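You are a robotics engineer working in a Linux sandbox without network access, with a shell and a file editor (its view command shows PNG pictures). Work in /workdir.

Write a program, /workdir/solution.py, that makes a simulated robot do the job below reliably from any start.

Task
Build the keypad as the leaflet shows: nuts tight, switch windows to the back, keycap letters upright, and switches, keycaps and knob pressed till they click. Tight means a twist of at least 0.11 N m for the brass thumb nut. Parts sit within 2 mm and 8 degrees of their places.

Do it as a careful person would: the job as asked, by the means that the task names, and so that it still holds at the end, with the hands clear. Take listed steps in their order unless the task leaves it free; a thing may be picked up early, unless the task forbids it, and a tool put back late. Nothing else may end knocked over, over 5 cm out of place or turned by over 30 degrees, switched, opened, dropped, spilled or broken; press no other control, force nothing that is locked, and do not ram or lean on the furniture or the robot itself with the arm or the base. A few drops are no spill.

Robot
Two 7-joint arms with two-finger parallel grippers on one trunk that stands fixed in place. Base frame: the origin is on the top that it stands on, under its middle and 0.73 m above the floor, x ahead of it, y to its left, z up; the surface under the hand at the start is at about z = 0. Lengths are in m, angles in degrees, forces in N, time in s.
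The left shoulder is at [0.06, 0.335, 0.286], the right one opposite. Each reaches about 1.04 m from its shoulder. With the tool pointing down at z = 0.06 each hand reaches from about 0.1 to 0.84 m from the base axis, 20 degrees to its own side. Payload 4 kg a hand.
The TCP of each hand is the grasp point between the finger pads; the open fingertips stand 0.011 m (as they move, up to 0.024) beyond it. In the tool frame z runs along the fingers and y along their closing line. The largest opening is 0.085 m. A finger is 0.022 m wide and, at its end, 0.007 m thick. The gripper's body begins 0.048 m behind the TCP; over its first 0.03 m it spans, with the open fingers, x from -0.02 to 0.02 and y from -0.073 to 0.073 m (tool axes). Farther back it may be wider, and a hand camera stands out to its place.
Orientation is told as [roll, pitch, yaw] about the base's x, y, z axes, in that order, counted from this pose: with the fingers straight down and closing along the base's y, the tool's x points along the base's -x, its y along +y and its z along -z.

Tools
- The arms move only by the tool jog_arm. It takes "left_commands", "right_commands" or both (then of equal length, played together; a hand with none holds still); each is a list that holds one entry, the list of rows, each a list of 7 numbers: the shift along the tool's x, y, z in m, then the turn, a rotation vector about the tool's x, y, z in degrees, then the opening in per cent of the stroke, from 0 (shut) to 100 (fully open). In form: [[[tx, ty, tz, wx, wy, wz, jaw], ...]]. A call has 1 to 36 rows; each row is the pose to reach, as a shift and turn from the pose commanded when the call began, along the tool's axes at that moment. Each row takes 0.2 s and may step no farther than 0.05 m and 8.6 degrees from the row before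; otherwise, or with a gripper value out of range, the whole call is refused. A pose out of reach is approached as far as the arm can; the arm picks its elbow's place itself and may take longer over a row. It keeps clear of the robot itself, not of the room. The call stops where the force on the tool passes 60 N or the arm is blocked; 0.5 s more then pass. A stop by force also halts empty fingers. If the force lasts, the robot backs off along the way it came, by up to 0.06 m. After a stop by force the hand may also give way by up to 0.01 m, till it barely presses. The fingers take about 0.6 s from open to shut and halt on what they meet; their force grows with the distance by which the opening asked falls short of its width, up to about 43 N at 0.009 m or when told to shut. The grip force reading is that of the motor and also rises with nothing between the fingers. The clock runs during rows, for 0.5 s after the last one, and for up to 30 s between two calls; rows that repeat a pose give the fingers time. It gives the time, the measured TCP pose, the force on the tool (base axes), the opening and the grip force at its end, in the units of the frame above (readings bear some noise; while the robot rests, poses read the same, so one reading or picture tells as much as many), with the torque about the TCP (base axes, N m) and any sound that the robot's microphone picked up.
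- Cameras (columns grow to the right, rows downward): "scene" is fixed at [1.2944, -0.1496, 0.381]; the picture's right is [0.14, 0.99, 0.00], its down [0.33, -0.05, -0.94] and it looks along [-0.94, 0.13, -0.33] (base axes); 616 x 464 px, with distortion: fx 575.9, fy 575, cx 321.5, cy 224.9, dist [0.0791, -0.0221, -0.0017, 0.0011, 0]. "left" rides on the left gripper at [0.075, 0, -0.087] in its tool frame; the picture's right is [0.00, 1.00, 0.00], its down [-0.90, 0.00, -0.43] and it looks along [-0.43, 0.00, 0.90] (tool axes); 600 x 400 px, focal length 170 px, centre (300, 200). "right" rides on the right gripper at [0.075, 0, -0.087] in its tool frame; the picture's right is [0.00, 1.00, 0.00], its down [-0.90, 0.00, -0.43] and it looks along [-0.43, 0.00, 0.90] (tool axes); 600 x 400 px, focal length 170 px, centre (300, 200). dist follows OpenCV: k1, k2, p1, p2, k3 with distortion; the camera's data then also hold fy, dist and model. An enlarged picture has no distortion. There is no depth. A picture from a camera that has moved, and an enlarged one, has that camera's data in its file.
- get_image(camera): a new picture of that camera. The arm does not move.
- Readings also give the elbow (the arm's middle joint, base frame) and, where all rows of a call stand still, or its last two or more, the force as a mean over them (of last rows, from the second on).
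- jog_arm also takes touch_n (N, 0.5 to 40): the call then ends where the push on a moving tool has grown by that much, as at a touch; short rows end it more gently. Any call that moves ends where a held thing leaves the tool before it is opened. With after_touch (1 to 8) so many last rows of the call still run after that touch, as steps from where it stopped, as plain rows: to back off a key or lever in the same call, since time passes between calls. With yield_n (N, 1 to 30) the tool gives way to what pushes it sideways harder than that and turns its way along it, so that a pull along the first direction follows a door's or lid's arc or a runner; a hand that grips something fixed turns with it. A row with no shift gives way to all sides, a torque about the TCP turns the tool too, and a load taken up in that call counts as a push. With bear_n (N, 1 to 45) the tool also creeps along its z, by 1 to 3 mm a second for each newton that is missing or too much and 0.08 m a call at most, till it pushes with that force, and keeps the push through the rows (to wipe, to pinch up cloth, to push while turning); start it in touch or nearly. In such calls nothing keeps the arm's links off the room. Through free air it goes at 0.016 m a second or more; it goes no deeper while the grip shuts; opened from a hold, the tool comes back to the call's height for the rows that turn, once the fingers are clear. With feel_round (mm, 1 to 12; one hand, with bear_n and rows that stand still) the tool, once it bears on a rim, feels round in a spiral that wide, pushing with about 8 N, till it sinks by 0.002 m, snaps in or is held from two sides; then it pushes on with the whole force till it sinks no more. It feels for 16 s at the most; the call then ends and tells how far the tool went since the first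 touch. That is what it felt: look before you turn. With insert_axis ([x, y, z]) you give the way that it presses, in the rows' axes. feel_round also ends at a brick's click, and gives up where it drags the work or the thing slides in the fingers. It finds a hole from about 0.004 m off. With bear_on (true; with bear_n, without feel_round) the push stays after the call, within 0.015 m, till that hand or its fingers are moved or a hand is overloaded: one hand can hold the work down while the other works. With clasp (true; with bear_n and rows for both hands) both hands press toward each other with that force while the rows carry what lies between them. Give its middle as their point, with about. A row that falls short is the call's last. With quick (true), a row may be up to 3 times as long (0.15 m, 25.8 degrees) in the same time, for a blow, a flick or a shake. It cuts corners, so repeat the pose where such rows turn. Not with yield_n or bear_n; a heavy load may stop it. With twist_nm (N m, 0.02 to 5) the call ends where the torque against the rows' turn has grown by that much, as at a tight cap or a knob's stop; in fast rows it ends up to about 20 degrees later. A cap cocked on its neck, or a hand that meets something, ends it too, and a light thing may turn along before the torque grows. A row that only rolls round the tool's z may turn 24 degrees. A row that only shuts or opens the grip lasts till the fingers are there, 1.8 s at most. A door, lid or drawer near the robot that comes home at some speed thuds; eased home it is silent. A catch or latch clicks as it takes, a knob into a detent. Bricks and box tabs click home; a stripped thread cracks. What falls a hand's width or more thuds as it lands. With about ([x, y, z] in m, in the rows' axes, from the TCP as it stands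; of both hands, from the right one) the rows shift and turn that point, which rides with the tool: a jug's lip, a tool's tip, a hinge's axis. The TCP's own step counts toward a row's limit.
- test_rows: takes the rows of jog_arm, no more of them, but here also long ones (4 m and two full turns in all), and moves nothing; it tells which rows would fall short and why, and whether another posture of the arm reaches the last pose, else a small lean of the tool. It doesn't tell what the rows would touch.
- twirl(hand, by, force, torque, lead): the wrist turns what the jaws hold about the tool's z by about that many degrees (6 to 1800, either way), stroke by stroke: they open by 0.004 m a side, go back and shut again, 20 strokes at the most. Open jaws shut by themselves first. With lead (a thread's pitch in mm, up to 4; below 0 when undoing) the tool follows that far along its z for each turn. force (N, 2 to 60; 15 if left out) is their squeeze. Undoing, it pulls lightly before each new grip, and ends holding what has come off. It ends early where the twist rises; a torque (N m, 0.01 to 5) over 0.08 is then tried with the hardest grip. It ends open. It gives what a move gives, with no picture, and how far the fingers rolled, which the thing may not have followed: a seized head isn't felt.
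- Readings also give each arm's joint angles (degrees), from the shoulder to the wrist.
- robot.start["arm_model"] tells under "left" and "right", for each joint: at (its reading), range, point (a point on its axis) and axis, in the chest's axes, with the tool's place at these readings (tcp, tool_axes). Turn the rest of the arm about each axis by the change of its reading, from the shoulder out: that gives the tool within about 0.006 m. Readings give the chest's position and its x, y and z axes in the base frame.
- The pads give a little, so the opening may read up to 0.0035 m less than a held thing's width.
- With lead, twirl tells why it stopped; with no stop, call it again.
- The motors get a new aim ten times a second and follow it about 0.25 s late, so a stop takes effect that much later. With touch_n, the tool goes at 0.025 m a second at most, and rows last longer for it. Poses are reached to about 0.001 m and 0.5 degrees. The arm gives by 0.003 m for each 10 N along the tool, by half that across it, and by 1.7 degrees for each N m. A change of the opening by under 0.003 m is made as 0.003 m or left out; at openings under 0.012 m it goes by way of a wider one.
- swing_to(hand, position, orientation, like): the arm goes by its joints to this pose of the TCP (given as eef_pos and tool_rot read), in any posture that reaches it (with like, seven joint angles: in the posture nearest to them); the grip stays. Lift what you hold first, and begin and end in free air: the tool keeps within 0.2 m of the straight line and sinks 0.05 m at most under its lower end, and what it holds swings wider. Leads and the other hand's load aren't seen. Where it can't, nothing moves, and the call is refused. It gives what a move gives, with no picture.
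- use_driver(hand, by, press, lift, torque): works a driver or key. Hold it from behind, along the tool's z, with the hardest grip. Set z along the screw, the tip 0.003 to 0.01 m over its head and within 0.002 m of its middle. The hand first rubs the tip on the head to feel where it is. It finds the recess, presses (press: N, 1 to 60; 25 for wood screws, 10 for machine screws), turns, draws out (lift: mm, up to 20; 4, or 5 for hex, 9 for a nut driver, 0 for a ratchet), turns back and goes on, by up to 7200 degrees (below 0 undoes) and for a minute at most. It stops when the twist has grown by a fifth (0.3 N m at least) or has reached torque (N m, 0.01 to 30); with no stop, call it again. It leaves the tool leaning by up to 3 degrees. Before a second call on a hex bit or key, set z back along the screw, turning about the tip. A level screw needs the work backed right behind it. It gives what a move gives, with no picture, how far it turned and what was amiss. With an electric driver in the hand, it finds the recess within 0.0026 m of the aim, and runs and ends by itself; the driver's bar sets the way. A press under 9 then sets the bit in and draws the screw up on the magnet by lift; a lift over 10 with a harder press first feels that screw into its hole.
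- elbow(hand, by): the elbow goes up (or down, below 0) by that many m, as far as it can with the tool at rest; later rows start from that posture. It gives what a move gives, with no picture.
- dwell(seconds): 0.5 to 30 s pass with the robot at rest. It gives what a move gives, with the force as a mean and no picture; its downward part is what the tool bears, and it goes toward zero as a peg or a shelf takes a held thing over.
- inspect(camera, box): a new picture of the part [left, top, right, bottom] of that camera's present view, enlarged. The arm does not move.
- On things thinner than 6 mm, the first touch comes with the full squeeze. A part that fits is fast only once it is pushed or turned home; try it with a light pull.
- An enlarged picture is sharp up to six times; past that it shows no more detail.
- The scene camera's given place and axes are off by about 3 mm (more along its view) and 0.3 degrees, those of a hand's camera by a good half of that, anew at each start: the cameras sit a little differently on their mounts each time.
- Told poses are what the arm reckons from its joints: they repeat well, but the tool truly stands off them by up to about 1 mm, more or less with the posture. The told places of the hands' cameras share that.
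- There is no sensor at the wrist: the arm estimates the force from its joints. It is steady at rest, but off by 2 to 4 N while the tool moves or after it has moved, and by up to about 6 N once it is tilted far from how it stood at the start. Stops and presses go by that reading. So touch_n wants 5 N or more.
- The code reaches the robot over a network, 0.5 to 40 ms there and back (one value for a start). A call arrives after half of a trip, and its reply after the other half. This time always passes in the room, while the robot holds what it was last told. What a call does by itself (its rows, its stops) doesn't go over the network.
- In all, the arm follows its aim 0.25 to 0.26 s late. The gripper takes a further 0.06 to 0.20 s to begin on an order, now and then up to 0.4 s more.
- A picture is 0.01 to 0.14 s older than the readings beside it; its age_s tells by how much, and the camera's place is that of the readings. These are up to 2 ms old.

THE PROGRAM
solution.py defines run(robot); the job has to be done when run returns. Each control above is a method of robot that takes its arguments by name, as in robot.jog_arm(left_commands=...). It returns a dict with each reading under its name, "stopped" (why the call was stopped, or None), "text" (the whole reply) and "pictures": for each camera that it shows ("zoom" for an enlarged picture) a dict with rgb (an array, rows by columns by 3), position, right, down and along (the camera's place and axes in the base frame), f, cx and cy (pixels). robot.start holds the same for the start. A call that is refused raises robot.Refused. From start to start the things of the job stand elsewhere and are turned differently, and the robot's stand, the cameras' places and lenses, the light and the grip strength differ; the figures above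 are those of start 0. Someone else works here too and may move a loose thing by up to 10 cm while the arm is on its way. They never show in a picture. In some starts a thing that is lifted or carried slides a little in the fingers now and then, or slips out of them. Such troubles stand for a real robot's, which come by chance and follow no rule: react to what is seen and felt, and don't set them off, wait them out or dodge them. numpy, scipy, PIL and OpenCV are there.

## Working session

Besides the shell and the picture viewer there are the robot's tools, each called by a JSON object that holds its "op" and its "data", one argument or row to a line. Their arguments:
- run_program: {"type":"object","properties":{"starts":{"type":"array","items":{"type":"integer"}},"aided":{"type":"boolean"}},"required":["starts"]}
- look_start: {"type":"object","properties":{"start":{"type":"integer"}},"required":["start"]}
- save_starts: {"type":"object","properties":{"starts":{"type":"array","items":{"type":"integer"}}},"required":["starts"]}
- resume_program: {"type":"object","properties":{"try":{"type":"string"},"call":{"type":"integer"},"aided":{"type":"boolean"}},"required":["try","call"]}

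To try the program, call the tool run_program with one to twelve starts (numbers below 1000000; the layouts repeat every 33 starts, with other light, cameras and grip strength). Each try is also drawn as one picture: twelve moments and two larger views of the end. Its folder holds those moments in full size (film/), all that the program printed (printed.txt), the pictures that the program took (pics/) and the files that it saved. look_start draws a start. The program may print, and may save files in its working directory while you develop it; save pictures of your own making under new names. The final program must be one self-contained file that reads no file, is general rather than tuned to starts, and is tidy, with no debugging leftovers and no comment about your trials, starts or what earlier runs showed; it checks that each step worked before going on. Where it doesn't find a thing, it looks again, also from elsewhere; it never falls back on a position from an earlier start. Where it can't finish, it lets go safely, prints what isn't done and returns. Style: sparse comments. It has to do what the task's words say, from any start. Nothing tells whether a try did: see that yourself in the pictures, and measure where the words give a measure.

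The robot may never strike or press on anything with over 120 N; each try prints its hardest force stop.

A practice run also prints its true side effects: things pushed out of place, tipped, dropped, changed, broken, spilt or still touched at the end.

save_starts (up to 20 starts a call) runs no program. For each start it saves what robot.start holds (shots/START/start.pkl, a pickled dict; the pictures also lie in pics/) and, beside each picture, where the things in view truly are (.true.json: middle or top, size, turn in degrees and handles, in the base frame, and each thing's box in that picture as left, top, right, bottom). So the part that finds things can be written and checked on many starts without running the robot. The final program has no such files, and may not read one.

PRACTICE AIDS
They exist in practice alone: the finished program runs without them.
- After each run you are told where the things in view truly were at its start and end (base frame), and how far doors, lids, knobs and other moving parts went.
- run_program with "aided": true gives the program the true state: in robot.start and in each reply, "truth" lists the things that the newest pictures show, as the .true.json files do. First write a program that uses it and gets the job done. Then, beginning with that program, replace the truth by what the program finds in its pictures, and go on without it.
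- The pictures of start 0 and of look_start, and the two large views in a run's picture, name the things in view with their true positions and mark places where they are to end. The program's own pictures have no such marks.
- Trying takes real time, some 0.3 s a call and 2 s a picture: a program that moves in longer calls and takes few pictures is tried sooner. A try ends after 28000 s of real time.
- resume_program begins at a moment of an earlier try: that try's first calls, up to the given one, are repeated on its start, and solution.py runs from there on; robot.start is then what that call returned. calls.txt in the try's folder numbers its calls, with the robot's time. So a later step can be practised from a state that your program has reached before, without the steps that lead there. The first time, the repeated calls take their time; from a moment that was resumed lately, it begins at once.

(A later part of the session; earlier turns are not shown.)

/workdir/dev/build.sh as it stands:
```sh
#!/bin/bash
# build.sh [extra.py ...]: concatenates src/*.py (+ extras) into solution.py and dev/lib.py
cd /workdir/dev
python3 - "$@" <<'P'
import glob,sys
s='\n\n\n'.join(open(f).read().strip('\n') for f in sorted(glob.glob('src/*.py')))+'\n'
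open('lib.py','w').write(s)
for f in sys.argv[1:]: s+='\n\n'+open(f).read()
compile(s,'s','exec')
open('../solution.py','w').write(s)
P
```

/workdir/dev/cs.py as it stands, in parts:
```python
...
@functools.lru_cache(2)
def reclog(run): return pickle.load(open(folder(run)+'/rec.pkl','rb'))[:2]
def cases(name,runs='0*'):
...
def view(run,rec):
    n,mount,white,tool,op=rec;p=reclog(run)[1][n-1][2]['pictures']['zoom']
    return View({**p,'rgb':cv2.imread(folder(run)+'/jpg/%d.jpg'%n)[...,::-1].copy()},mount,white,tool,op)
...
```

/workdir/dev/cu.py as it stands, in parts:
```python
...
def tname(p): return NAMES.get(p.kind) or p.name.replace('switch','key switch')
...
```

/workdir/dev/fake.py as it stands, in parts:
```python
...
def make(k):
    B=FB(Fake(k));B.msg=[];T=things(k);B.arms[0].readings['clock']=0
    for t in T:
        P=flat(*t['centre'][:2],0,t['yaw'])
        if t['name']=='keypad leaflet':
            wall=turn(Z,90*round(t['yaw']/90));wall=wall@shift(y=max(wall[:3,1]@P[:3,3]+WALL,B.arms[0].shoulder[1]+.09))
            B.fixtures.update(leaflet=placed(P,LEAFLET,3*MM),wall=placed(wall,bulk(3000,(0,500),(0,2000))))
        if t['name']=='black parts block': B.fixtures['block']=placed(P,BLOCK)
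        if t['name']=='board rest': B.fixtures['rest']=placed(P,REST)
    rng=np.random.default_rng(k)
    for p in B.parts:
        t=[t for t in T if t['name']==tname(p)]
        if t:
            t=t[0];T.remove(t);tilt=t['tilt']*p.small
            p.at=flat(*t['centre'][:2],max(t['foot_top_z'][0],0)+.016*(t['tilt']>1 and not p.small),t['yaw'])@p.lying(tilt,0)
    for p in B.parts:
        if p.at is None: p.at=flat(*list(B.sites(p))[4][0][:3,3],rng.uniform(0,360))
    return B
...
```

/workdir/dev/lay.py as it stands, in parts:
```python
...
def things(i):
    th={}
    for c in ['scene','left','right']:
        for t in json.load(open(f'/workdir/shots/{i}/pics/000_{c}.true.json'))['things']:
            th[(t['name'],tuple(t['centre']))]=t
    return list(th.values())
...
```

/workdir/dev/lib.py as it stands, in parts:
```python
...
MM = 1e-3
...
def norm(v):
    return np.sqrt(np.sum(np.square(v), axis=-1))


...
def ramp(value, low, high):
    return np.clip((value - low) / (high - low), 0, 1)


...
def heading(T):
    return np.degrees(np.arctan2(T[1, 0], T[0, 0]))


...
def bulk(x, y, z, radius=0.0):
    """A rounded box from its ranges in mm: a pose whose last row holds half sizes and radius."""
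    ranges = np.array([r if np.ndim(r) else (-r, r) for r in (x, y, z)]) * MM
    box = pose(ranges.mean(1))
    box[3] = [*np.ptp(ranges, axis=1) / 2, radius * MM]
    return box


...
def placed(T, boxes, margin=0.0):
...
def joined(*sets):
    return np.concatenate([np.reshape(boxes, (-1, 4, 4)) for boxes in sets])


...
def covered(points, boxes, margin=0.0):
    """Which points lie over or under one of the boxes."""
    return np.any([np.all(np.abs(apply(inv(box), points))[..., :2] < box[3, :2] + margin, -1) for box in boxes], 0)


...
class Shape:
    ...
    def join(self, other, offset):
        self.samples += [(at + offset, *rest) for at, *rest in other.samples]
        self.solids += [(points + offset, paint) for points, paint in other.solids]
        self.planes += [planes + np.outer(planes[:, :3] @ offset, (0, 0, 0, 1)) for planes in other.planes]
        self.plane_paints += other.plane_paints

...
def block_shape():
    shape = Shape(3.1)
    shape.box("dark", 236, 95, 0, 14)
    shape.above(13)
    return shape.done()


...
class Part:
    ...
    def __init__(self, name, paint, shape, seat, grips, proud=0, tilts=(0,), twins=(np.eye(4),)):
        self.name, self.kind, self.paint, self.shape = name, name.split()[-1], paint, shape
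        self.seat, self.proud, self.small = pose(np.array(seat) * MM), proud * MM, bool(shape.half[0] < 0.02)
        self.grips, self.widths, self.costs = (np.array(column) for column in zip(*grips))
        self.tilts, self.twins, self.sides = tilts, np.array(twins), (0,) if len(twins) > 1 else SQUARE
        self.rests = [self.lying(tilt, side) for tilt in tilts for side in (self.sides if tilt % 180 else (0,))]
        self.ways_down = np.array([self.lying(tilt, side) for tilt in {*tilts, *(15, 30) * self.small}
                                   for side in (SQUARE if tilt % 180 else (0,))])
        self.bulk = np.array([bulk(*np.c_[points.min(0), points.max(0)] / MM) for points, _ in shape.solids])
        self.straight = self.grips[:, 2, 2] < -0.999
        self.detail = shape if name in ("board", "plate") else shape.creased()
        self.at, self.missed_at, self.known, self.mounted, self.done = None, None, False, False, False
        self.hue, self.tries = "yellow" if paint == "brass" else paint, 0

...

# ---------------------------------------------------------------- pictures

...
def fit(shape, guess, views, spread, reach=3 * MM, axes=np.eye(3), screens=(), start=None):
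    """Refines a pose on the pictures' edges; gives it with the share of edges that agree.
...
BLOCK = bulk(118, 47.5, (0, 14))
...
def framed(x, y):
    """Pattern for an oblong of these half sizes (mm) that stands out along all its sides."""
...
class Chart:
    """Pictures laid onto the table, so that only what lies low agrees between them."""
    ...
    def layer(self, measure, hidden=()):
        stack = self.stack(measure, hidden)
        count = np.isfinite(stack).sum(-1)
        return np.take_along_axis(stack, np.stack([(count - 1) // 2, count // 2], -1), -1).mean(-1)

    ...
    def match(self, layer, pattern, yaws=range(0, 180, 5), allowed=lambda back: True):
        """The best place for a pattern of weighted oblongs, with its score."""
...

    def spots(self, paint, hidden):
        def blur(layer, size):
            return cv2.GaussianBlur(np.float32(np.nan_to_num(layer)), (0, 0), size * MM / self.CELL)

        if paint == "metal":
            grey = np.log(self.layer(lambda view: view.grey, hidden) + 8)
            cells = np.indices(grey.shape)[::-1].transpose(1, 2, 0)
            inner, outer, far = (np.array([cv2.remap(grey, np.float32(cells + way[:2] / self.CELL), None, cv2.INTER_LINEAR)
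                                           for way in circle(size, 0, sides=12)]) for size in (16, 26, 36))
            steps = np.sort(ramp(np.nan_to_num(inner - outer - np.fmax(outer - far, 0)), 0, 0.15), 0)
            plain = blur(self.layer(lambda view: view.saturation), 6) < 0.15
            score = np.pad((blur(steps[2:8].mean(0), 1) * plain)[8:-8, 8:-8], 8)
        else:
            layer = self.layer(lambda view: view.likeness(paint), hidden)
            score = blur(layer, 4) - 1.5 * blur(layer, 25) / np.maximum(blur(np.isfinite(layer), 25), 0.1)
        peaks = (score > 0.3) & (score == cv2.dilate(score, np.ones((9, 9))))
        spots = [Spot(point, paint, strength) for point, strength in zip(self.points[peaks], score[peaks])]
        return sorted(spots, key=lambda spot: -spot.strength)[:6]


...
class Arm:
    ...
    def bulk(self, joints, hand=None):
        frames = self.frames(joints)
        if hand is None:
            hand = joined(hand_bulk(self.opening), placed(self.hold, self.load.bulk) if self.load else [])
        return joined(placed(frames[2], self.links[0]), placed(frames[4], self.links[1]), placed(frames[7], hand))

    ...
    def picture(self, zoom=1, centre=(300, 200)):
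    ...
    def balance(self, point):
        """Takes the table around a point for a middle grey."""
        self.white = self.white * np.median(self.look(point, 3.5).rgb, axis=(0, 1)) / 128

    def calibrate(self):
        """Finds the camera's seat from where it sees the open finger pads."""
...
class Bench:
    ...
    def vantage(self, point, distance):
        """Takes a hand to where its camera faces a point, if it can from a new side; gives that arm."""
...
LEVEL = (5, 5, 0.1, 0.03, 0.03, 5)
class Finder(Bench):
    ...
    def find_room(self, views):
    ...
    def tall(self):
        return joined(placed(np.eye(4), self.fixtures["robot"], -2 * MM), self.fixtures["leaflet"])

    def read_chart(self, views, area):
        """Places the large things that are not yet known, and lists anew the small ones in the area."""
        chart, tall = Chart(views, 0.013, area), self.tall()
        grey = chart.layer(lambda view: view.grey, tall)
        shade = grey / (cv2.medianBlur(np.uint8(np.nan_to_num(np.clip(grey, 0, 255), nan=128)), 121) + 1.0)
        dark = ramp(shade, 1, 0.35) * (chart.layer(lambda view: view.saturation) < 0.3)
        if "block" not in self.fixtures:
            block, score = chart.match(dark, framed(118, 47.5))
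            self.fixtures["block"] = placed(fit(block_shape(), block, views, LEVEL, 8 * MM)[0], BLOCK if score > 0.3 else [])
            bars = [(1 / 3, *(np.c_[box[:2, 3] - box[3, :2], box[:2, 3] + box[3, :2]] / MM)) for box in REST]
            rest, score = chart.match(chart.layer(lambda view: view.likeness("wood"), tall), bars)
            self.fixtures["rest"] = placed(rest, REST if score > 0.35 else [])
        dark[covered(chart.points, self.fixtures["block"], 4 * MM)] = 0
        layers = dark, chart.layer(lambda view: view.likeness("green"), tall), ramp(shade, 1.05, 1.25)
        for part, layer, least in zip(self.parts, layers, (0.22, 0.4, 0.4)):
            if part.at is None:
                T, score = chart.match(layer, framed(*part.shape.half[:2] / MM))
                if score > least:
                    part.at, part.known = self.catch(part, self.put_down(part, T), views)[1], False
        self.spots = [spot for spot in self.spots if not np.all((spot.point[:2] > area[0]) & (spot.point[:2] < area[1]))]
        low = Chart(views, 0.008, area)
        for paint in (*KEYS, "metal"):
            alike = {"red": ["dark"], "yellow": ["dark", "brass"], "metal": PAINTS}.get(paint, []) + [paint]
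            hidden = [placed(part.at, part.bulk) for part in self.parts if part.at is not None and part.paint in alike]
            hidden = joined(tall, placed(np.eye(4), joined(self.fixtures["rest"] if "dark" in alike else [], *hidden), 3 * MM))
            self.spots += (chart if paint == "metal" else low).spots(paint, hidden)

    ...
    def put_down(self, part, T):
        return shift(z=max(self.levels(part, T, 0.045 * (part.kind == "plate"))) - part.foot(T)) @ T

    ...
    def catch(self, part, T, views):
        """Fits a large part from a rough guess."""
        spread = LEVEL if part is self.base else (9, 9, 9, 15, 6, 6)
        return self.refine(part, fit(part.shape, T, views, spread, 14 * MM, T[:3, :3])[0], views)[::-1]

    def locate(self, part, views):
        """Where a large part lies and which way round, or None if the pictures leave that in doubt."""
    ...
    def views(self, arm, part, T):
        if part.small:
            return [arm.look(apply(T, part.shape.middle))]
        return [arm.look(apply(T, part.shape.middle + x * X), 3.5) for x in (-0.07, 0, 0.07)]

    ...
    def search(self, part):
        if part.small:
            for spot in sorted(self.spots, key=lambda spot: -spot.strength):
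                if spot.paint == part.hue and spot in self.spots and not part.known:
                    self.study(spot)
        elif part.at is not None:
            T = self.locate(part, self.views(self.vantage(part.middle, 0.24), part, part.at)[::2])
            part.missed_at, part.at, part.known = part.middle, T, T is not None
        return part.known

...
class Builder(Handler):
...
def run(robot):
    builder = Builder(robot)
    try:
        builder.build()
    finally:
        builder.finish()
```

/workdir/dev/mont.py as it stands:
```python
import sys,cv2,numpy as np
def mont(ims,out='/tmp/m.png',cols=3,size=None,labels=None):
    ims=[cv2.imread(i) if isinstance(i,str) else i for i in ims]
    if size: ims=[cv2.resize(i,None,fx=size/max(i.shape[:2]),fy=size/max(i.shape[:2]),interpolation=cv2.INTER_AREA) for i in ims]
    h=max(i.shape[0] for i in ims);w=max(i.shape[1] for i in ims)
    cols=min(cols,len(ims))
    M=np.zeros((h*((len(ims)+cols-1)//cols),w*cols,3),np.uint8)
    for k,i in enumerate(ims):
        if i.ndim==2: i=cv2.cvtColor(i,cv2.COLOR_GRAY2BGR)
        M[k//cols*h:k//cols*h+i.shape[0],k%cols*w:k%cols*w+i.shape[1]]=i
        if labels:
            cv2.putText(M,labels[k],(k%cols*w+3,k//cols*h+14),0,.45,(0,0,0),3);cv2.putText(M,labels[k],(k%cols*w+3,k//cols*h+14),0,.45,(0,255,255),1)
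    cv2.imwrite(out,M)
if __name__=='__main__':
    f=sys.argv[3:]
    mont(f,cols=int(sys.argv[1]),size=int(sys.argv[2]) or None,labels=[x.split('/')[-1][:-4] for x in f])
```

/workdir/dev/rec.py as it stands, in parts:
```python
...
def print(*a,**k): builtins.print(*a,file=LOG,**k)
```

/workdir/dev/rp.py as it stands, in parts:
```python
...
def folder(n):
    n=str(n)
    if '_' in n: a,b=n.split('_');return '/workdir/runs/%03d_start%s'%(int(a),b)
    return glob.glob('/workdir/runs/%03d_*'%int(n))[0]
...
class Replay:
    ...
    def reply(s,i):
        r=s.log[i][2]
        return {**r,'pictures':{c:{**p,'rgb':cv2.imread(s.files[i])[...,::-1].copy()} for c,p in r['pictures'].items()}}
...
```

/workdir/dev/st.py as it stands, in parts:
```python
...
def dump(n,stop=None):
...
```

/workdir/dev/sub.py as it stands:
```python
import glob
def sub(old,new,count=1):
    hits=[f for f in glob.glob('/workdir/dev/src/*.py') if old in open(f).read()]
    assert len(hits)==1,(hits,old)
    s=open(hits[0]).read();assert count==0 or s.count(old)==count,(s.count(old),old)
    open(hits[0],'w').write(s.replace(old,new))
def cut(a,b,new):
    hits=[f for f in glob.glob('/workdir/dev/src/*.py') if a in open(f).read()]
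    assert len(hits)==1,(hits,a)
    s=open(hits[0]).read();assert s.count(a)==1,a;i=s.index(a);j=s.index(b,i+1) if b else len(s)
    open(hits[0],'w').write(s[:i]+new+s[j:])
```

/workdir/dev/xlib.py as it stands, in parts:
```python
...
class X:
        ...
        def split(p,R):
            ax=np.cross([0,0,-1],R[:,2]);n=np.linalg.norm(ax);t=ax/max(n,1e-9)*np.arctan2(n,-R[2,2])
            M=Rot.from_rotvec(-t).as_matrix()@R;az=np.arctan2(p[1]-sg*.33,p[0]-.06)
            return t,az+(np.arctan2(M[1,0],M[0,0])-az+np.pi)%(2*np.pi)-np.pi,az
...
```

View /tmp/m.png

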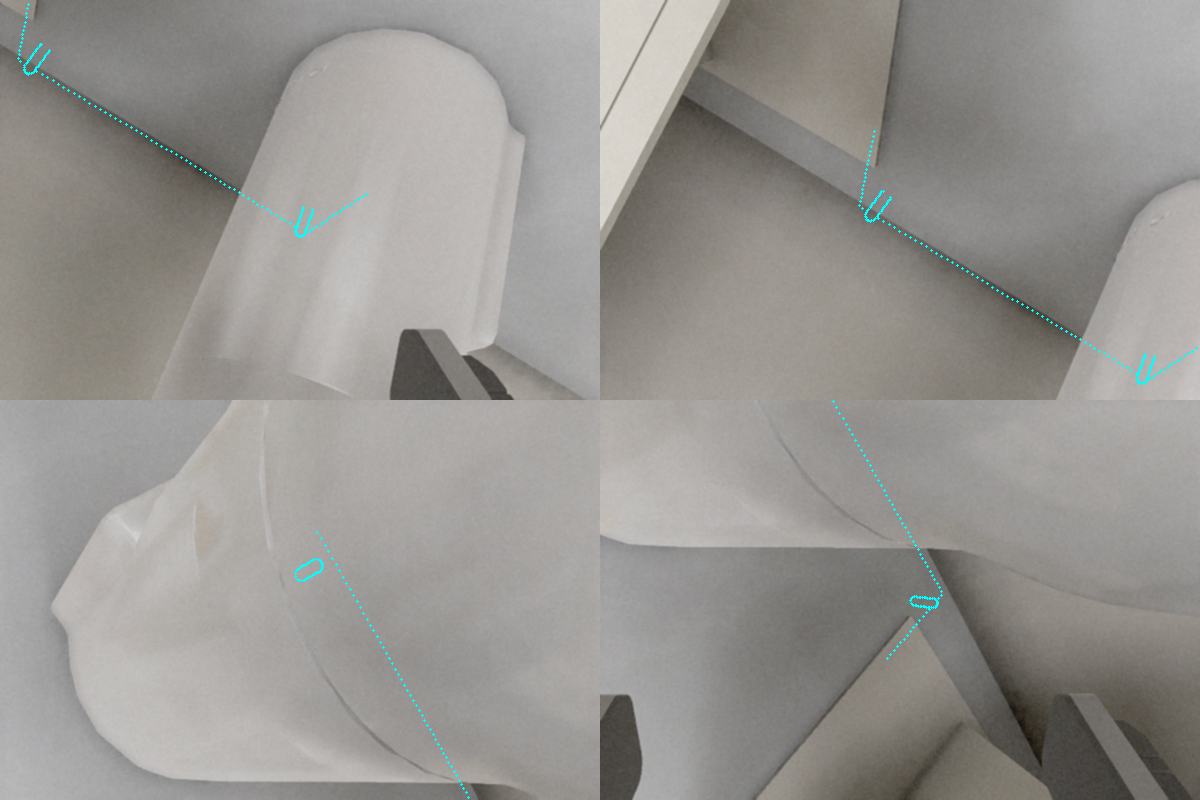

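```bash
cd /workdir/dev && cat > sv.py <<'E'
"""survey views of recorded runs (cached as jpg in /workdir/sv)"""
from rp import *
from lib import *
from mont import mont
def load(run):
    f='/workdir/sv/%s.pkl'%run
    if not os.path.exists(f):
        R=Replay(run);raw=[];rd=dict(R.start)
        for i,(n,kw,r) in enumerate(R.log[:70]):
            if n!='inspect': rd.update(r);continue
            p=R.reply(i)['pictures']['zoom'];p['rgb']=cv2.imencode('.jpg',p['rgb'],[1,96,cv2.IMWRITE_JPEG_SAMPLING_FACTOR,cv2.IMWRITE_JPEG_SAMPLING_FACTOR_444])[1]
            raw.append((kw,p,{k:v for k,v in rd.items() if k.startswith(('left_','right_'))}))
            if sum(k['box'][2]-k['box'][0]==300 for k,_,_ in raw)==20: break
        os.makedirs('/workdir/sv',exist_ok=True);pickle.dump(({k:v for k,v in R.start.items() if k!='pictures'},raw),open(f,'wb'))
    start,raw=pickle.load(open(f,'rb'))
    class R: pass
    R.start=start;B=Builder(R);V=[]
    for kw,p,rd in raw:
        a=B.arms[kw['camera']=='right'];a.readings.update(rd);w=round(kw['box'][2]-kw['box'][0])
        R.inspect=lambda **k:{'pictures':{'zoom':{**p,'rgb':cv2.imdecode(p['rgb'],1)}}}
        if w==300: V.append(a.picture())
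        elif w==200: a.calibrate()
        else: a.balance((.25,0,0))
    return B,V
E
cat > /tmp/t1.py <<'E'
from sv import *
B,V=load('31_89');B.find_room(V)
ch=Chart(V,.013,B.area);tall=B.tall()
grey=ch.layer(lambda v:v.grey,tall)
shade = grey / (cv2.medianBlur(np.uint8(np.nan_to_num(np.clip(grey, 0, 255), nan=128)), 121) + 1.0)
dark = ramp(shade, 1, 0.35) * (ch.layer(lambda view: view.saturation) < 0.3)
cv2.imwrite('/tmp/m.png',cv2.resize(np.uint8(np.clip(np.nan_to_num(np.hstack([grey,dark*255])),0,255))[::-1,::-1],None,fx=2,fy=2))
for i in range(4):
    T,s=ch.match(dark,framed(89.7,27.8));print(T[:2,3],heading(T),s);dark[covered(ch.points,placed(T,bulk(90,30,1)),.03)]=0
E
OMP_NUM_THREADS=1 python3 - < /tmp/t1.py; ls -d ../runs/*/pics | wc -l;  ls -d ../runs/*/pics | tr '\n' ' ' | sed 's#../runs/##g;s#/pics##g'
```

```text
[0.13 0.39] 0.0 0.35542187
[ 0.76 -0.19] 160.0 0.33389843
[0.76 0.03] 178.0 0.3331119
[0.7  0.33] 81.0 0.2844696
22
030_start36 030_start37 030_start38 030_start39 030_start41 030_start42 030_start43 030_start46 030_start50 030_start56 030_start57 030_start62 031_start33 031_start34 031_start49 031_start61 031_start65 031_start71 031_start72 031_start89 031_start90 031_start95 
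```

View /tmp/m.png

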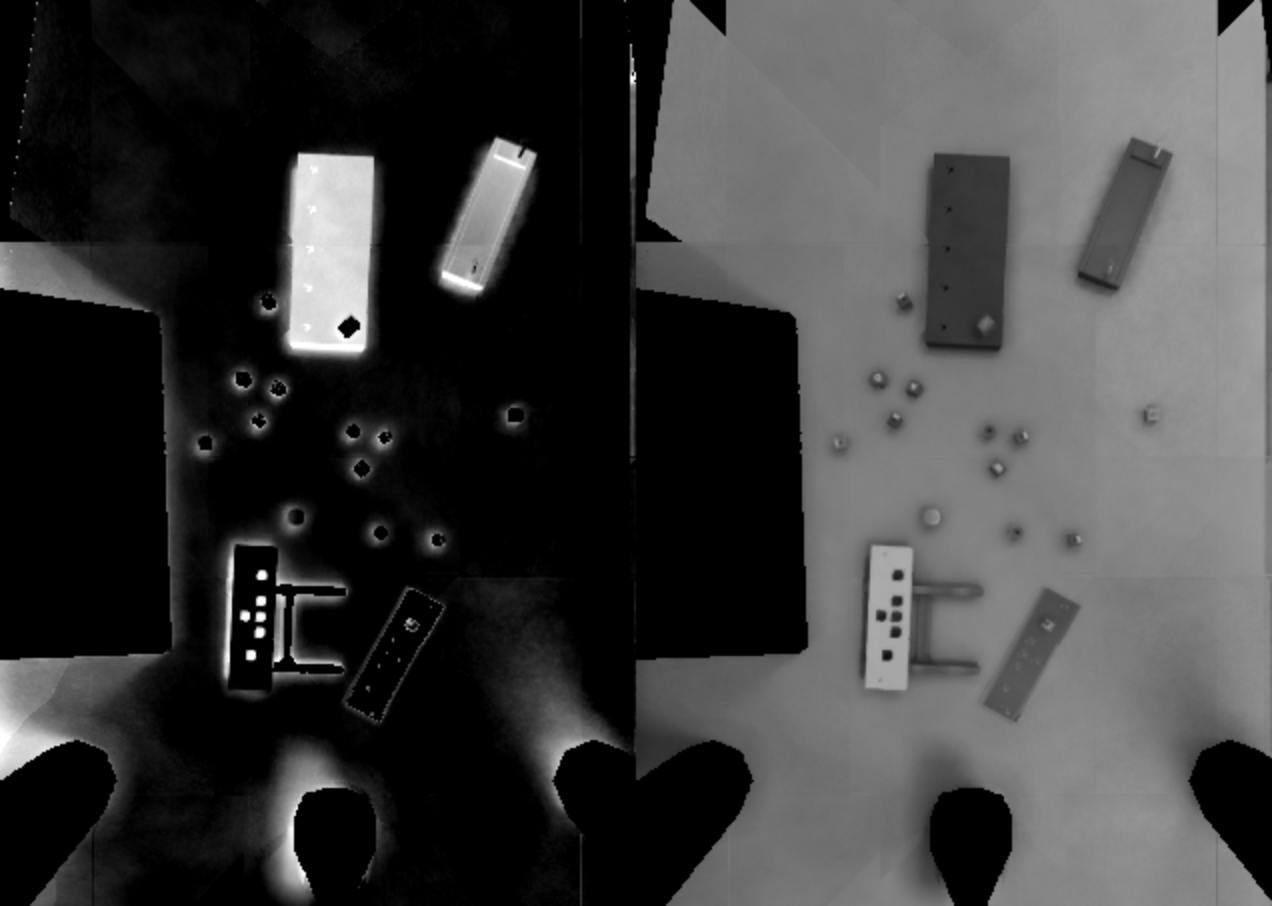

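```bash
cd /workdir/dev && python3 - <<'E'
from sub import *
sub('''    def spots(self, paint, hidden):
''','''    def oblongs(self, layer, shape, least):
        """Up to three places where the shape's outline stands out, with their scores."""
        for _ in range(3):
            T, score = self.match(layer, framed(*shape.half[:2] / MM))
            if score < least:
                break
            yield T, score
            layer = layer * ~covered(self.points, placed(T, bulk(*shape.half / MM)))

    def spots(self, paint, hidden):
''')
sub('''            block, score = chart.match(dark, framed(118, 47.5))
            self.fixtures["block"] = placed(fit(block_shape(), block, views, LEVEL, 8 * MM)[0], BLOCK if score > 0.3 else [])
''','''            found = [(score * agreement, placed(T, BLOCK)) for guess, score in chart.oblongs(dark, block_shape(), 0.3)
                     for T, agreement in [fit(block_shape(), guess, views, LEVEL, 8 * MM)]]
            self.fixtures["block"] = max(found, key=first)[1] if found else joined([])
''')
sub('''            if part.at is None:
                T, score = chart.match(layer, framed(*part.shape.half[:2] / MM))
                if score > least:
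                    part.at, part.known = self.catch(part, self.put_down(part, T), views)[1], False
''','''            if part.at is None:
                found = [(score * agreement / 2 ** sum(norm(T[:2, 3] - point[:2]) < 0.04 for point in part.not_at), T)
                         for guess, score in chart.oblongs(layer, part.shape, least)
                         for agreement, T in [self.catch(part, self.put_down(part, guess), views)]]
                part.at, part.known = max(found, key=first)[1] if found else None, False
''')
sub('''        self.hue, self.tries = "yellow" if paint == "brass" else paint, 0''','''        self.hue, self.not_at, self.tries = "yellow" if paint == "brass" else paint, [], 0''')
sub('''            T = self.locate(part, self.views(self.vantage(part.middle, 0.24), part, part.at)[::2])
            part.missed_at, part.at, part.known = part.middle, T, T is not None
''','''            T = None
            with suppress(Trouble):
                T = self.locate(part, self.views(self.vantage(part.middle, 0.24), part, part.at)[::2])
            part.not_at = part.not_at + [part.middle] if T is None else []
            part.missed_at, part.at, part.known = part.middle, T, T is not None
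''')
E
bash build.sh; cat > /tmp/t1.py <<'E'
from sv import *
from multiprocessing import Pool
from lay import things
from cu import tname
def f(run):
    B,V=load(run);B.find_room(V);log=[]
    _o=Chart.oblongs
    def o(s,layer,shape,least):
        for T,sc in _o(s,layer,shape,least*.6):
            p=[p for p in B.parts if p.shape is shape]
            ag=B.catch(p[0],B.put_down(p[0],T),V)[0] if p else fit(shape,T,V,LEVEL,8*MM)[1]
            t=[t for t in things(int(run.split('_')[1])%33) if t['name']==(tname(p[0]) if p else 'black parts block')]
            log.append('%s%s%.2f*%.2f'%(p[0].name[:2] if p else 'bl','?' if not t else '+' if norm(T[:2,3]-t[0]['centre'][:2])<.03 else '-',sc,ag))
            if sc>least: yield T,sc
    Chart.oblongs=o;B.read_chart(V,B.area);Chart.oblongs=_o
    return run+' '+' '.join(log)
runs=['%d_%s'%(int(d.split('/')[-2][:3]),d.split('/')[-2].split('start')[1]) for d in sorted(glob.glob('/workdir/runs/*/pics'))]
for r in Pool(2).imap(f,[r for r in runs if os.path.exists(folder(r)+'/rec.pkl')]): print(r)
E
OMP_NUM_THREADS=1 python3 - < /tmp/t1.py
```

```text
30_36 bl?0.55*0.83 bl?0.31*0.57 bl?0.22*0.33 ba+0.38*0.55 ba-0.26*0.30 ba-0.25*0.28 bo+0.76*0.43 pl+0.90*0.65 pl-0.42*0.16 pl-0.39*0.15
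30_37 bl?0.51*0.49 bl?0.30*0.49 ba+0.46*0.82 ba-0.25*0.41 ba-0.20*0.31 bo+0.87*0.81 pl+0.89*0.65 pl-0.40*0.07 pl-0.38*0.04
30_41 bl?0.49*0.77 bl?0.25*0.45 bl?0.21*0.19 ba+0.37*0.70 ba-0.27*0.30 ba-0.23*0.20 bo+0.78*0.72 pl+0.84*0.51 pl-0.38*0.17 pl-0.29*0.16
30_42 bl?0.50*1.00 bl?0.29*0.49 ba+0.41*0.92 ba-0.23*0.41 ba-0.19*0.30 bo+0.80*0.94 pl+0.89*0.63 pl-0.43*0.00 pl-0.39*0.10
30_43 bl?0.48*0.91 bl?0.29*0.52 bl?0.21*0.10 ba+0.43*0.95 ba-0.28*0.30 ba-0.27*0.46 bo+0.86*0.98 pl+0.89*0.65 pl-0.51*0.03 pl-0.39*0.16
30_46 bl?0.46*0.83 bl?0.29*0.22 bl?0.21*0.55 ba+0.45*0.63 ba-0.25*0.39 ba-0.23*0.32 bo+0.72*0.73 pl+0.87*0.66 pl-0.49*0.07 pl-0.40*0.16
30_50 bl?0.46*0.80 bl?0.31*0.41 bl?0.30*0.08 ba+0.47*0.68 ba-0.37*0.34 ba-0.26*0.29 bo+0.65*0.70 pl+0.85*0.66 pl-0.54*0.07 pl-0.40*0.15
30_62 bl?0.48*0.77 bl?0.28*0.50 bl?0.22*0.15 ba+0.43*0.70 ba-0.27*0.32 ba-0.24*0.30 bo+0.68*0.15 pl+0.85*0.91 pl-0.37*0.15 pl-0.43*0.07
31_33 bl?0.43*0.86 bl?0.28*0.17 ba+0.54*0.74 ba-0.25*0.32 ba-0.23*0.31 bo+0.75*0.57 pl+0.89*0.98 pl-0.33*0.00 pl-0.42*0.00
31_34 bl?0.51*0.99 bl?0.24*0.16 bl?0.21*0.47 ba+0.32*0.68 ba-0.27*0.48 ba-0.20*0.27 bo+0.68*0.90 pl+0.91*0.64 pl-0.33*0.10 pl-0.28*0.08
31_49 bl?0.47*0.91 bl?0.29*0.46 bl?0.26*0.43 ba+0.42*0.62 ba-0.33*0.34 ba-0.30*0.36 bo+0.76*0.74 pl+0.87*0.97 pl-0.28*0.01 pl-0.28*0.16
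31_61 bl?0.42*0.84 bl?0.32*0.26 bl?0.21*0.30 ba+0.52*0.56 ba-0.25*0.41 ba-0.24*0.38 bo+0.62*0.96 pl+0.87*0.59 pl-0.57*0.03 pl-0.43*0.15
31_65 bl?0.52*0.69 bl?0.27*0.20 ba+0.40*0.93 ba-0.21*0.24 ba-0.20*0.28 bo+0.75*0.52 pl+0.92*0.67 pl-0.42*0.07 pl-0.37*0.04
31_71 bl?0.52*0.68 bl?0.33*0.28 bl?0.19*0.46 ba+0.56*0.82 ba-0.23*0.33 ba-0.19*0.34 bo?0.81*0.91 pl+0.93*0.66 pl-0.46*0.07 pl-0.40*0.16
31_72 bl?0.43*0.85 bl?0.27*0.25 bl?0.18*0.20 ba+0.45*0.93 ba-0.23*0.26 ba-0.22*0.27 bo+0.80*0.65 pl+0.84*0.62 pl-0.51*0.05 pl-0.45*0.05
31_89 bl?0.44*0.98 bl?0.26*0.02 bl?0.25*0.32 ba-0.36*0.35 ba+0.33*0.68 ba-0.28*0.25 bo+0.73*0.78 pl+0.91*0.87 pl-0.31*0.01 pl-0.38*0.14
31_90 bl?0.54*0.51 bl?0.35*0.13 ba+0.48*0.53 ba-0.27*0.49 ba-0.24*0.42 bo+0.79*0.91 pl+0.91*0.60 pl-0.45*0.12 pl-0.38*0.00
31_95 bl?0.49*0.95 bl?0.28*0.58 bl?0.20*0.20 ba+0.45*0.76 ba-0.28*0.39 ba-0.21*0.38 bo+0.75*0.26 pl+0.93*0.92 pl-0.42*0.16 pl-0.38*0.11
```

```bash
cd /workdir; ls; ls runs | tail -30; wc -l dev/src/*.py solution.py; ls runs/031*/ | head -30
```

```text
dev
pics
runs
shots
solution.py
start0
sv
028_start30
028_start31
029_start0
029_start1
029_start12
029_start28
029_start30
029_start31
030_start36
030_start37
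030_start38
030_start39
030_start41
030_start42
030_start43
030_start46
030_start50
030_start56
030_start57
030_start62
031_start33
031_start34
031_start49
031_start61
031_start65
031_start71
031_start72
031_start89
031_start90
031_start95
   108 dev/src/00_head.py
    61 dev/src/05_boxes.py
   131 dev/src/10_shape.py
   191 dev/src/15_parts.py
   248 dev/src/20_fit.py
   116 dev/src/25_chart.py
   227 dev/src/30_arm.py
   135 dev/src/40_bench.py
   233 dev/src/45_survey.py
   178 dev/src/50_handle.py
   302 dev/src/60_build.py
  1950 solution.py
  3880 total
runs/031_start33/:
calls.txt
cases.pkl
film
film.png
jpg
log.txt
o104.jpg
o111.jpg
o111h.jpg
o117.jpg
o123.jpg
o130.jpg
o139.jpg
o144.jpg
o151.jpg
o151h.jpg
o154.jpg
o158.jpg
o163.jpg
o167.jpg
o170.jpg
o177.jpg
o177h.jpg
o186.jpg
o186h.jpg
o192.jpg
o197.jpg
o202.jpg
o207.jpg
```

```bash
cd /workdir/dev; cat src/00_head.py src/50_handle.py
```

```text
"""Builds the keypad: board, plate, two thumb nuts, five switches, five keycaps, knob.

Poses are 4x4 matrices in metres. A part's frame has its origin in the middle of its
underside, x to the keypad's right, y to its back and z up.
"""
import itertools
from collections import namedtuple
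from contextlib import suppress
from functools import cache
from operator import itemgetter

import cv2
import numpy as np
from scipy.sparse.csgraph import dijkstra
from scipy.spatial import ConvexHull
from scipy.spatial.transform import Rotation

cv2.setNumThreads(1)

MM = 1e-3
HANDS = ("left", "right")
X, Y, Z = np.eye(3)
DOWN = np.diag([-1.0, 1.0, -1.0, 1.0])
first = itemgetter(0)


class Trouble(Exception):
    """A step did not go as planned."""


# ---------------------------------------------------------------- poses

def pose(p=(0, 0, 0), R=None):
    T = np.eye(4)
    T[:3, 3] = p
    if R is not None:
        T[:3, :3] = R
    return T


def shift(x=0.0, y=0.0, z=0.0):
    return pose((x, y, z))


def rot(vector):
    return cv2.Rodrigues(np.asarray(vector, float))[0]


def turn(axis, degrees):
    return pose(R=rot(np.asarray(axis) * np.radians(degrees)))


def rotvec(R):
    return Rotation.from_matrix(R[:3, :3]).as_rotvec()


def inv(T):
    return pose(-T[:3, :3].T @ T[:3, 3], T[:3, :3].T)


def apply(T, points):
    return np.asarray(points) @ T[:3, :3].T + T[:3, 3]


def norm(v):
    return np.sqrt(np.sum(np.square(v), axis=-1))


def unit(v):
    return v / np.maximum(norm(v), 1e-12)[..., None]


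def ramp(value, low, high):
    return np.clip((value - low) / (high - low), 0, 1)


def wrap(degrees, period=360):
    return (degrees + period / 2) % period - period / 2


def angle(a, b):
    return np.degrees(np.arccos(np.clip(np.dot(a, b), -1, 1)))


def apart(A, B):
    return norm(A[:3, 3] - B[:3, 3]), np.degrees(norm(rotvec(inv(A) @ B)))


def heading(T):
    return np.degrees(np.arctan2(T[1, 0], T[0, 0]))


def flat(x, y, z, yaw):
    return shift(x, y, z) @ turn(Z, yaw)


def swing(a, b):
    """Rotation vector of the shortest turn from direction a to direction b."""
    axis = np.cross(a, b)
    if norm(axis) < 1e-9:
        axis = np.cross(a, Y if abs(a[1]) < 0.9 else X)
    return unit(axis) * np.radians(angle(a, b))


def nudged(T, step, pivot):
    """T shifted by step[:3] and turned by step[3:] about its own point pivot."""
    R = rot(step[3:]) @ T[:3, :3]
    return pose(apply(T, pivot) + step[:3] - R @ pivot, R)
# ---------------------------------------------------------------- picking and placing

PLAY = 4 * MM
Stance = namedtuple("Stance", "cost arm at grip width play joints")


class Handler(Finder):
    def crowding(self, stance, part, obstacles):
        """A cost for how near the hand comes to things; inf if it would touch any."""
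        T, opening = stance.at @ stance.grip, stance.width + 2 * stance.play
        hand, around = hand_bulk(opening, max(stance.width - 2 * MM, 0)), hand_bulk(opening, stance.width + 2 * MM)
        near = gaps(placed(T, hand), obstacles, 3 * MM)
        if (near.min() < 0.1 * MM or not stance.arm.load and clearance(placed(stance.grip, around), part.bulk) < 0.5 * MM
                or clearance(placed(np.array([T @ BACK, UP @ T]), hand), obstacles) < 0.009
                or clearance(stance.arm.bulk(stance.joints, []), obstacles) < 0.01):
            return np.inf
        return np.sum((1 - near / (3 * MM)) ** 2)

    def cheapest(self, part, arms, poses, grips, widths, costs, play, onward=lambda arm, i, k: 0):
        """The best way for a hand to hold a part in one of some poses, or None."""
        tools, obstacles, options, best = poses[:, None] @ grips, self.obstacles(part), [], None
        costs = costs + np.where(lowest(placed(tools, hand_bulk(max(widths) + 2 * play, max(widths)))) > 0.6 * MM, 0, np.inf)
        i, k = np.nonzero(np.isfinite(costs))
        for arm in arms:
            T = tools[i, k]
            cost, joints = arm.reach(T, T @ BACK, UP @ T)
            cost += costs[i, k] + np.abs(joints - arm.joints).max(-1) / 200 + self.staleness(T, 0.01)
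            options += [(cost[n], arm, n, joints[n]) for n in np.flatnonzero(np.isfinite(cost))]
        limit = np.inf
        for cost, arm, n, joints in sorted(options, key=first):
            if cost >= limit:
                break
            stance = Stance(cost, arm, poses[i[n]], grips[k[n]], widths[k[n]], play, joints)
            cost += self.crowding(stance, part, obstacles)
            cost += onward(arm, i[n], k[n]) if cost < limit else 0
            if cost < limit:
                T = tools[i[n], k[n]]
                path = np.array([arm.follow(joints, each) for each in (T, T @ BACK, UP @ T)])
                if arm.leeway(path).min() > 3 and clearance(arm.bulk(path, []), obstacles) >= 0.01:
                    limit, best = cost, stance._replace(cost=cost)
        return best

    def seating(self, arm, part, grip, width):
        """How a hand with this grip brings the part onto its seat, or None."""
        if part is self.base or angle(grip[:3, 2], -Z) > 15:
            return None
        return self.cheapest(part, [arm], self.base.at @ part.seat @ part.twins, grip[None], [width], 0, MM)

    def releases(self, poses, grips, width):
        """For each pose with each grip, how far the part would fall when let go of, and the cost."""
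        tools = poses[:, None] @ grips
        tilt, lean = np.degrees(np.arccos(np.clip(np.broadcast_arrays(poses[:, None, 2, 2], -tools[..., 2, 2]), -1, 1)))
        fall = np.maximum(0.8 * MM - lowest(placed(tools, hand_bulk(width + 2 * PLAY, width))), 0)
        level = np.abs(tools[..., 2, 1]) < 0.15
        return fall, np.where(level & (fall < 4 * MM), tilt / 5 + (lean / 45) ** 2 + fall / MM, np.inf)

    def plan(self, part):
        """A grasp with which the part can go to its seat, or else be put down in a better way."""
        @cache
        def seating(arm, k):
            stance = self.seating(arm, part, part.grips[k], part.widths[k])
            return stance.cost if stance else np.inf

        straight = np.where(part.straight, part.costs, np.inf), lambda arm, i, k: seating(arm, k)
        aside = part.costs + self.releases(part.ways_down, part.grips, part.widths.max())[1].min(0), lambda arm, i, k: 0
        for play, (costs, onward) in itertools.product((PLAY, 1.5 * MM), (straight, aside)):
            if stance := self.cheapest(part, self.arms, part.at @ part.twins, part.grips, part.widths, costs, play, onward):
                return stance
        return part.small and self.snatching(part)

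    def snatching(self, part):
        """Any grasp that gets a small part out of a tight place, whichever way its faces look."""
        corners, options = apply(part.at, part.shape.corners), []
        for yaw in range(0, 360, 15):
            outline = apply(turn(Z, -yaw), corners)
            middle, (_, width, _) = (outline.min(0) + outline.max(0)) / 2, np.ptp(outline, axis=0)
            options += [(inv(part.at) @ turn(Z, yaw) @ grip, width, cost + 200 * width) for grip, _, cost in pinches(
                width / MM, (0,), middle / MM, (6, 3), range(-60, 61, 20), (1, 4), (0, -5, 5, -9, 9))]
        return self.cheapest(part, self.arms, part.at[None], *map(np.array, zip(*options)), 2 * MM)

    def approach(self, arm, T, joints):
        off, turned = apart(arm.aim, T)
        if off < 0.01 and turned < 10:
            arm.move(T)
        else:
            self.travel(arm, T, joints)

    def pick(self, part):
        for spot in [spot for spot in self.spots if norm(spot.point - part.middle) < 0.04 and spot.strength > 0.4]:
            if spot in self.spots:
                self.study(spot)
        for _ in range(3):
            stance, before = self.plan(part), part.at
            if not stance:
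                self.forget(part)
                raise Trouble(f"no hand can take the {part.name}")
            arm, tool = stance.arm, stance.at @ stance.grip
            arm.grip(stance.width + 2 * stance.play)
            self.approach(arm, tool @ BACK, stance.joints)
            self.review(arm, part)
            moved = part.at @ inv(before)
            off, turned = apart(tool, moved @ tool)
            if off < 3 * MM and turned < 6:
                break
        tool = moved @ tool
        arm.move(tool, 0.005, touch_n=12)
        if apart(arm.tool, tool)[0] > 2.5 * MM:
            self.tried += [tool] * 3
            self.forget(part)
            raise Trouble(f"the fingers met something at the {part.name}")
        self.tried.append(tool)
        arm.grip(0)
        arm.load, arm.width = part, stance.width
        arm.hold = pose((inv(arm.tool) @ tool)[:3, 3] * [1, 0, 1]) @ inv(stance.grip)
        part.at, part.known = None, False
        arm.move(UP @ tool, 0.008)
        self.check_hold(arm)
        return arm

    def check_hold(self, arm, least=0.4):
        """Measures how the part sits in the fingers."""
        part, guess = arm.load, arm.tool @ arm.hold
        views, axes, pinch = self.views(arm, part, guess), arm.tool[:3, :3], apply(inv(arm.hold), 0.02 * Z)
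        T, agreement = fit(part.detail, guess, views, (2, 0.3, 1, 0.5, 3, 0.5), 1.5 * MM, axes)
        if agreement < 0.75:
            loose = (8, 0.03, 8, 1, 40, 1)
            for x, z, pitch in itertools.product((0, -3, 3), (0, 4), (0, -20, 20)):
                start = nudged(guess, np.r_[axes @ (x, 0, z) * MM, np.radians(pitch) * axes[:, 1]], pinch)
                start = fit(part.shape, start, views, loose, 4 * MM, axes)[0]
                slid, better = fit(part.detail, guess, views, loose, 2 * MM, axes, start=start)
                better -= 0.1 + apart(guess, slid)[1] / 300
                if better > agreement:
                    T, agreement = slid, better
        if agreement < least:
            raise Trouble(f"the {part.name} sits badly in the fingers")
        arm.hold = inv(arm.tool) @ T

    def sites(self, part):
        """Free poses on the table that both hands reach, each with a cost."""
        points = np.array([(x, y, 0) for x in np.arange(0.2, 0.65, 0.015) for y in np.arange(-0.3, 0.31, 0.015)])
        obstacles, (length, depth, _) = self.obstacles(part)[1:], part.shape.half
        spine = [(x * (length - depth), 0, 0.01) for x in ((0,) if part.small else np.linspace(-1, 1, 5))]
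        for yaw in range(0, 180, 20):
            laid = points + apply(turn(Z, yaw), spine)[:, None]
            room = np.min([norm(np.maximum(np.abs(apply(inv(box), laid)) - box[3, :3], 0)) - box[3, 3]
                           for box in obstacles], (0, 1)) - depth
            cost = 100 * np.maximum(0.05 - room, 0) + 10 * norm(points - (0.4, 0, 0))
            cost[room < 0.008] = np.inf
            for _ in range(5):
                k = cost.argmin()
                if cost[k] < np.inf:
                    yield from ((flat(*points[k], yaw + back), cost[k]) for back in (0, 180))
                cost[norm(points - points[k]) < 0.06] = np.inf

    def put_aside(self, arm, suits=lambda T: True):
        """Lays the held part down, as nearly upright as the grip allows."""
        part, grip, obstacles = arm.load, inv(arm.hold)[None], self.obstacles()[1:]
        ways = np.array([*part.ways_down, part.grounded(DOWN @ arm.hold)])
        falls, costs = (column[:, 0] for column in self.releases(ways, grip, arm.width))
        costs[-1] = 100 if part.small or np.isinf(costs[0]) else np.inf
        options = [(site @ shift(z=fall) @ T, cost + more + 2 * (site @ T)[0, 2]) for site, more in self.sites(part)
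                   for T, fall, cost in zip(ways, falls, costs) if cost < np.inf
                   and (part.small or clearance(placed(site @ T, part.bulk), obstacles) > 0.007)]
        poses = np.array([T for T, _ in options])
        stance = options and self.cheapest(part, [arm], poses, grip, [arm.width], np.array([[cost] for _, cost in options]),
                                           PLAY, lambda arm, i, k: 0 if suits(poses[i]) else np.inf)
        if not stance:
            raise Trouble(f"there is no room for the {part.name}")
        self.approach(arm, UP @ stance.at @ stance.grip, stance.joints)
        self.check_hold(arm, 0)
        arm.move(shift(z=-0.5 * MM) @ stance.at @ inv(arm.hold), 0.004, touch_n=10)
        self.let_go(arm, stance.at, PLAY)
        self.forget(part)

    def let_go(self, arm, T, play):
        arm.grip(arm.width + 2 * play)
        arm.load.at, arm.load = T, None
        arm.move(arm.aim @ BACK, 0.008)
```

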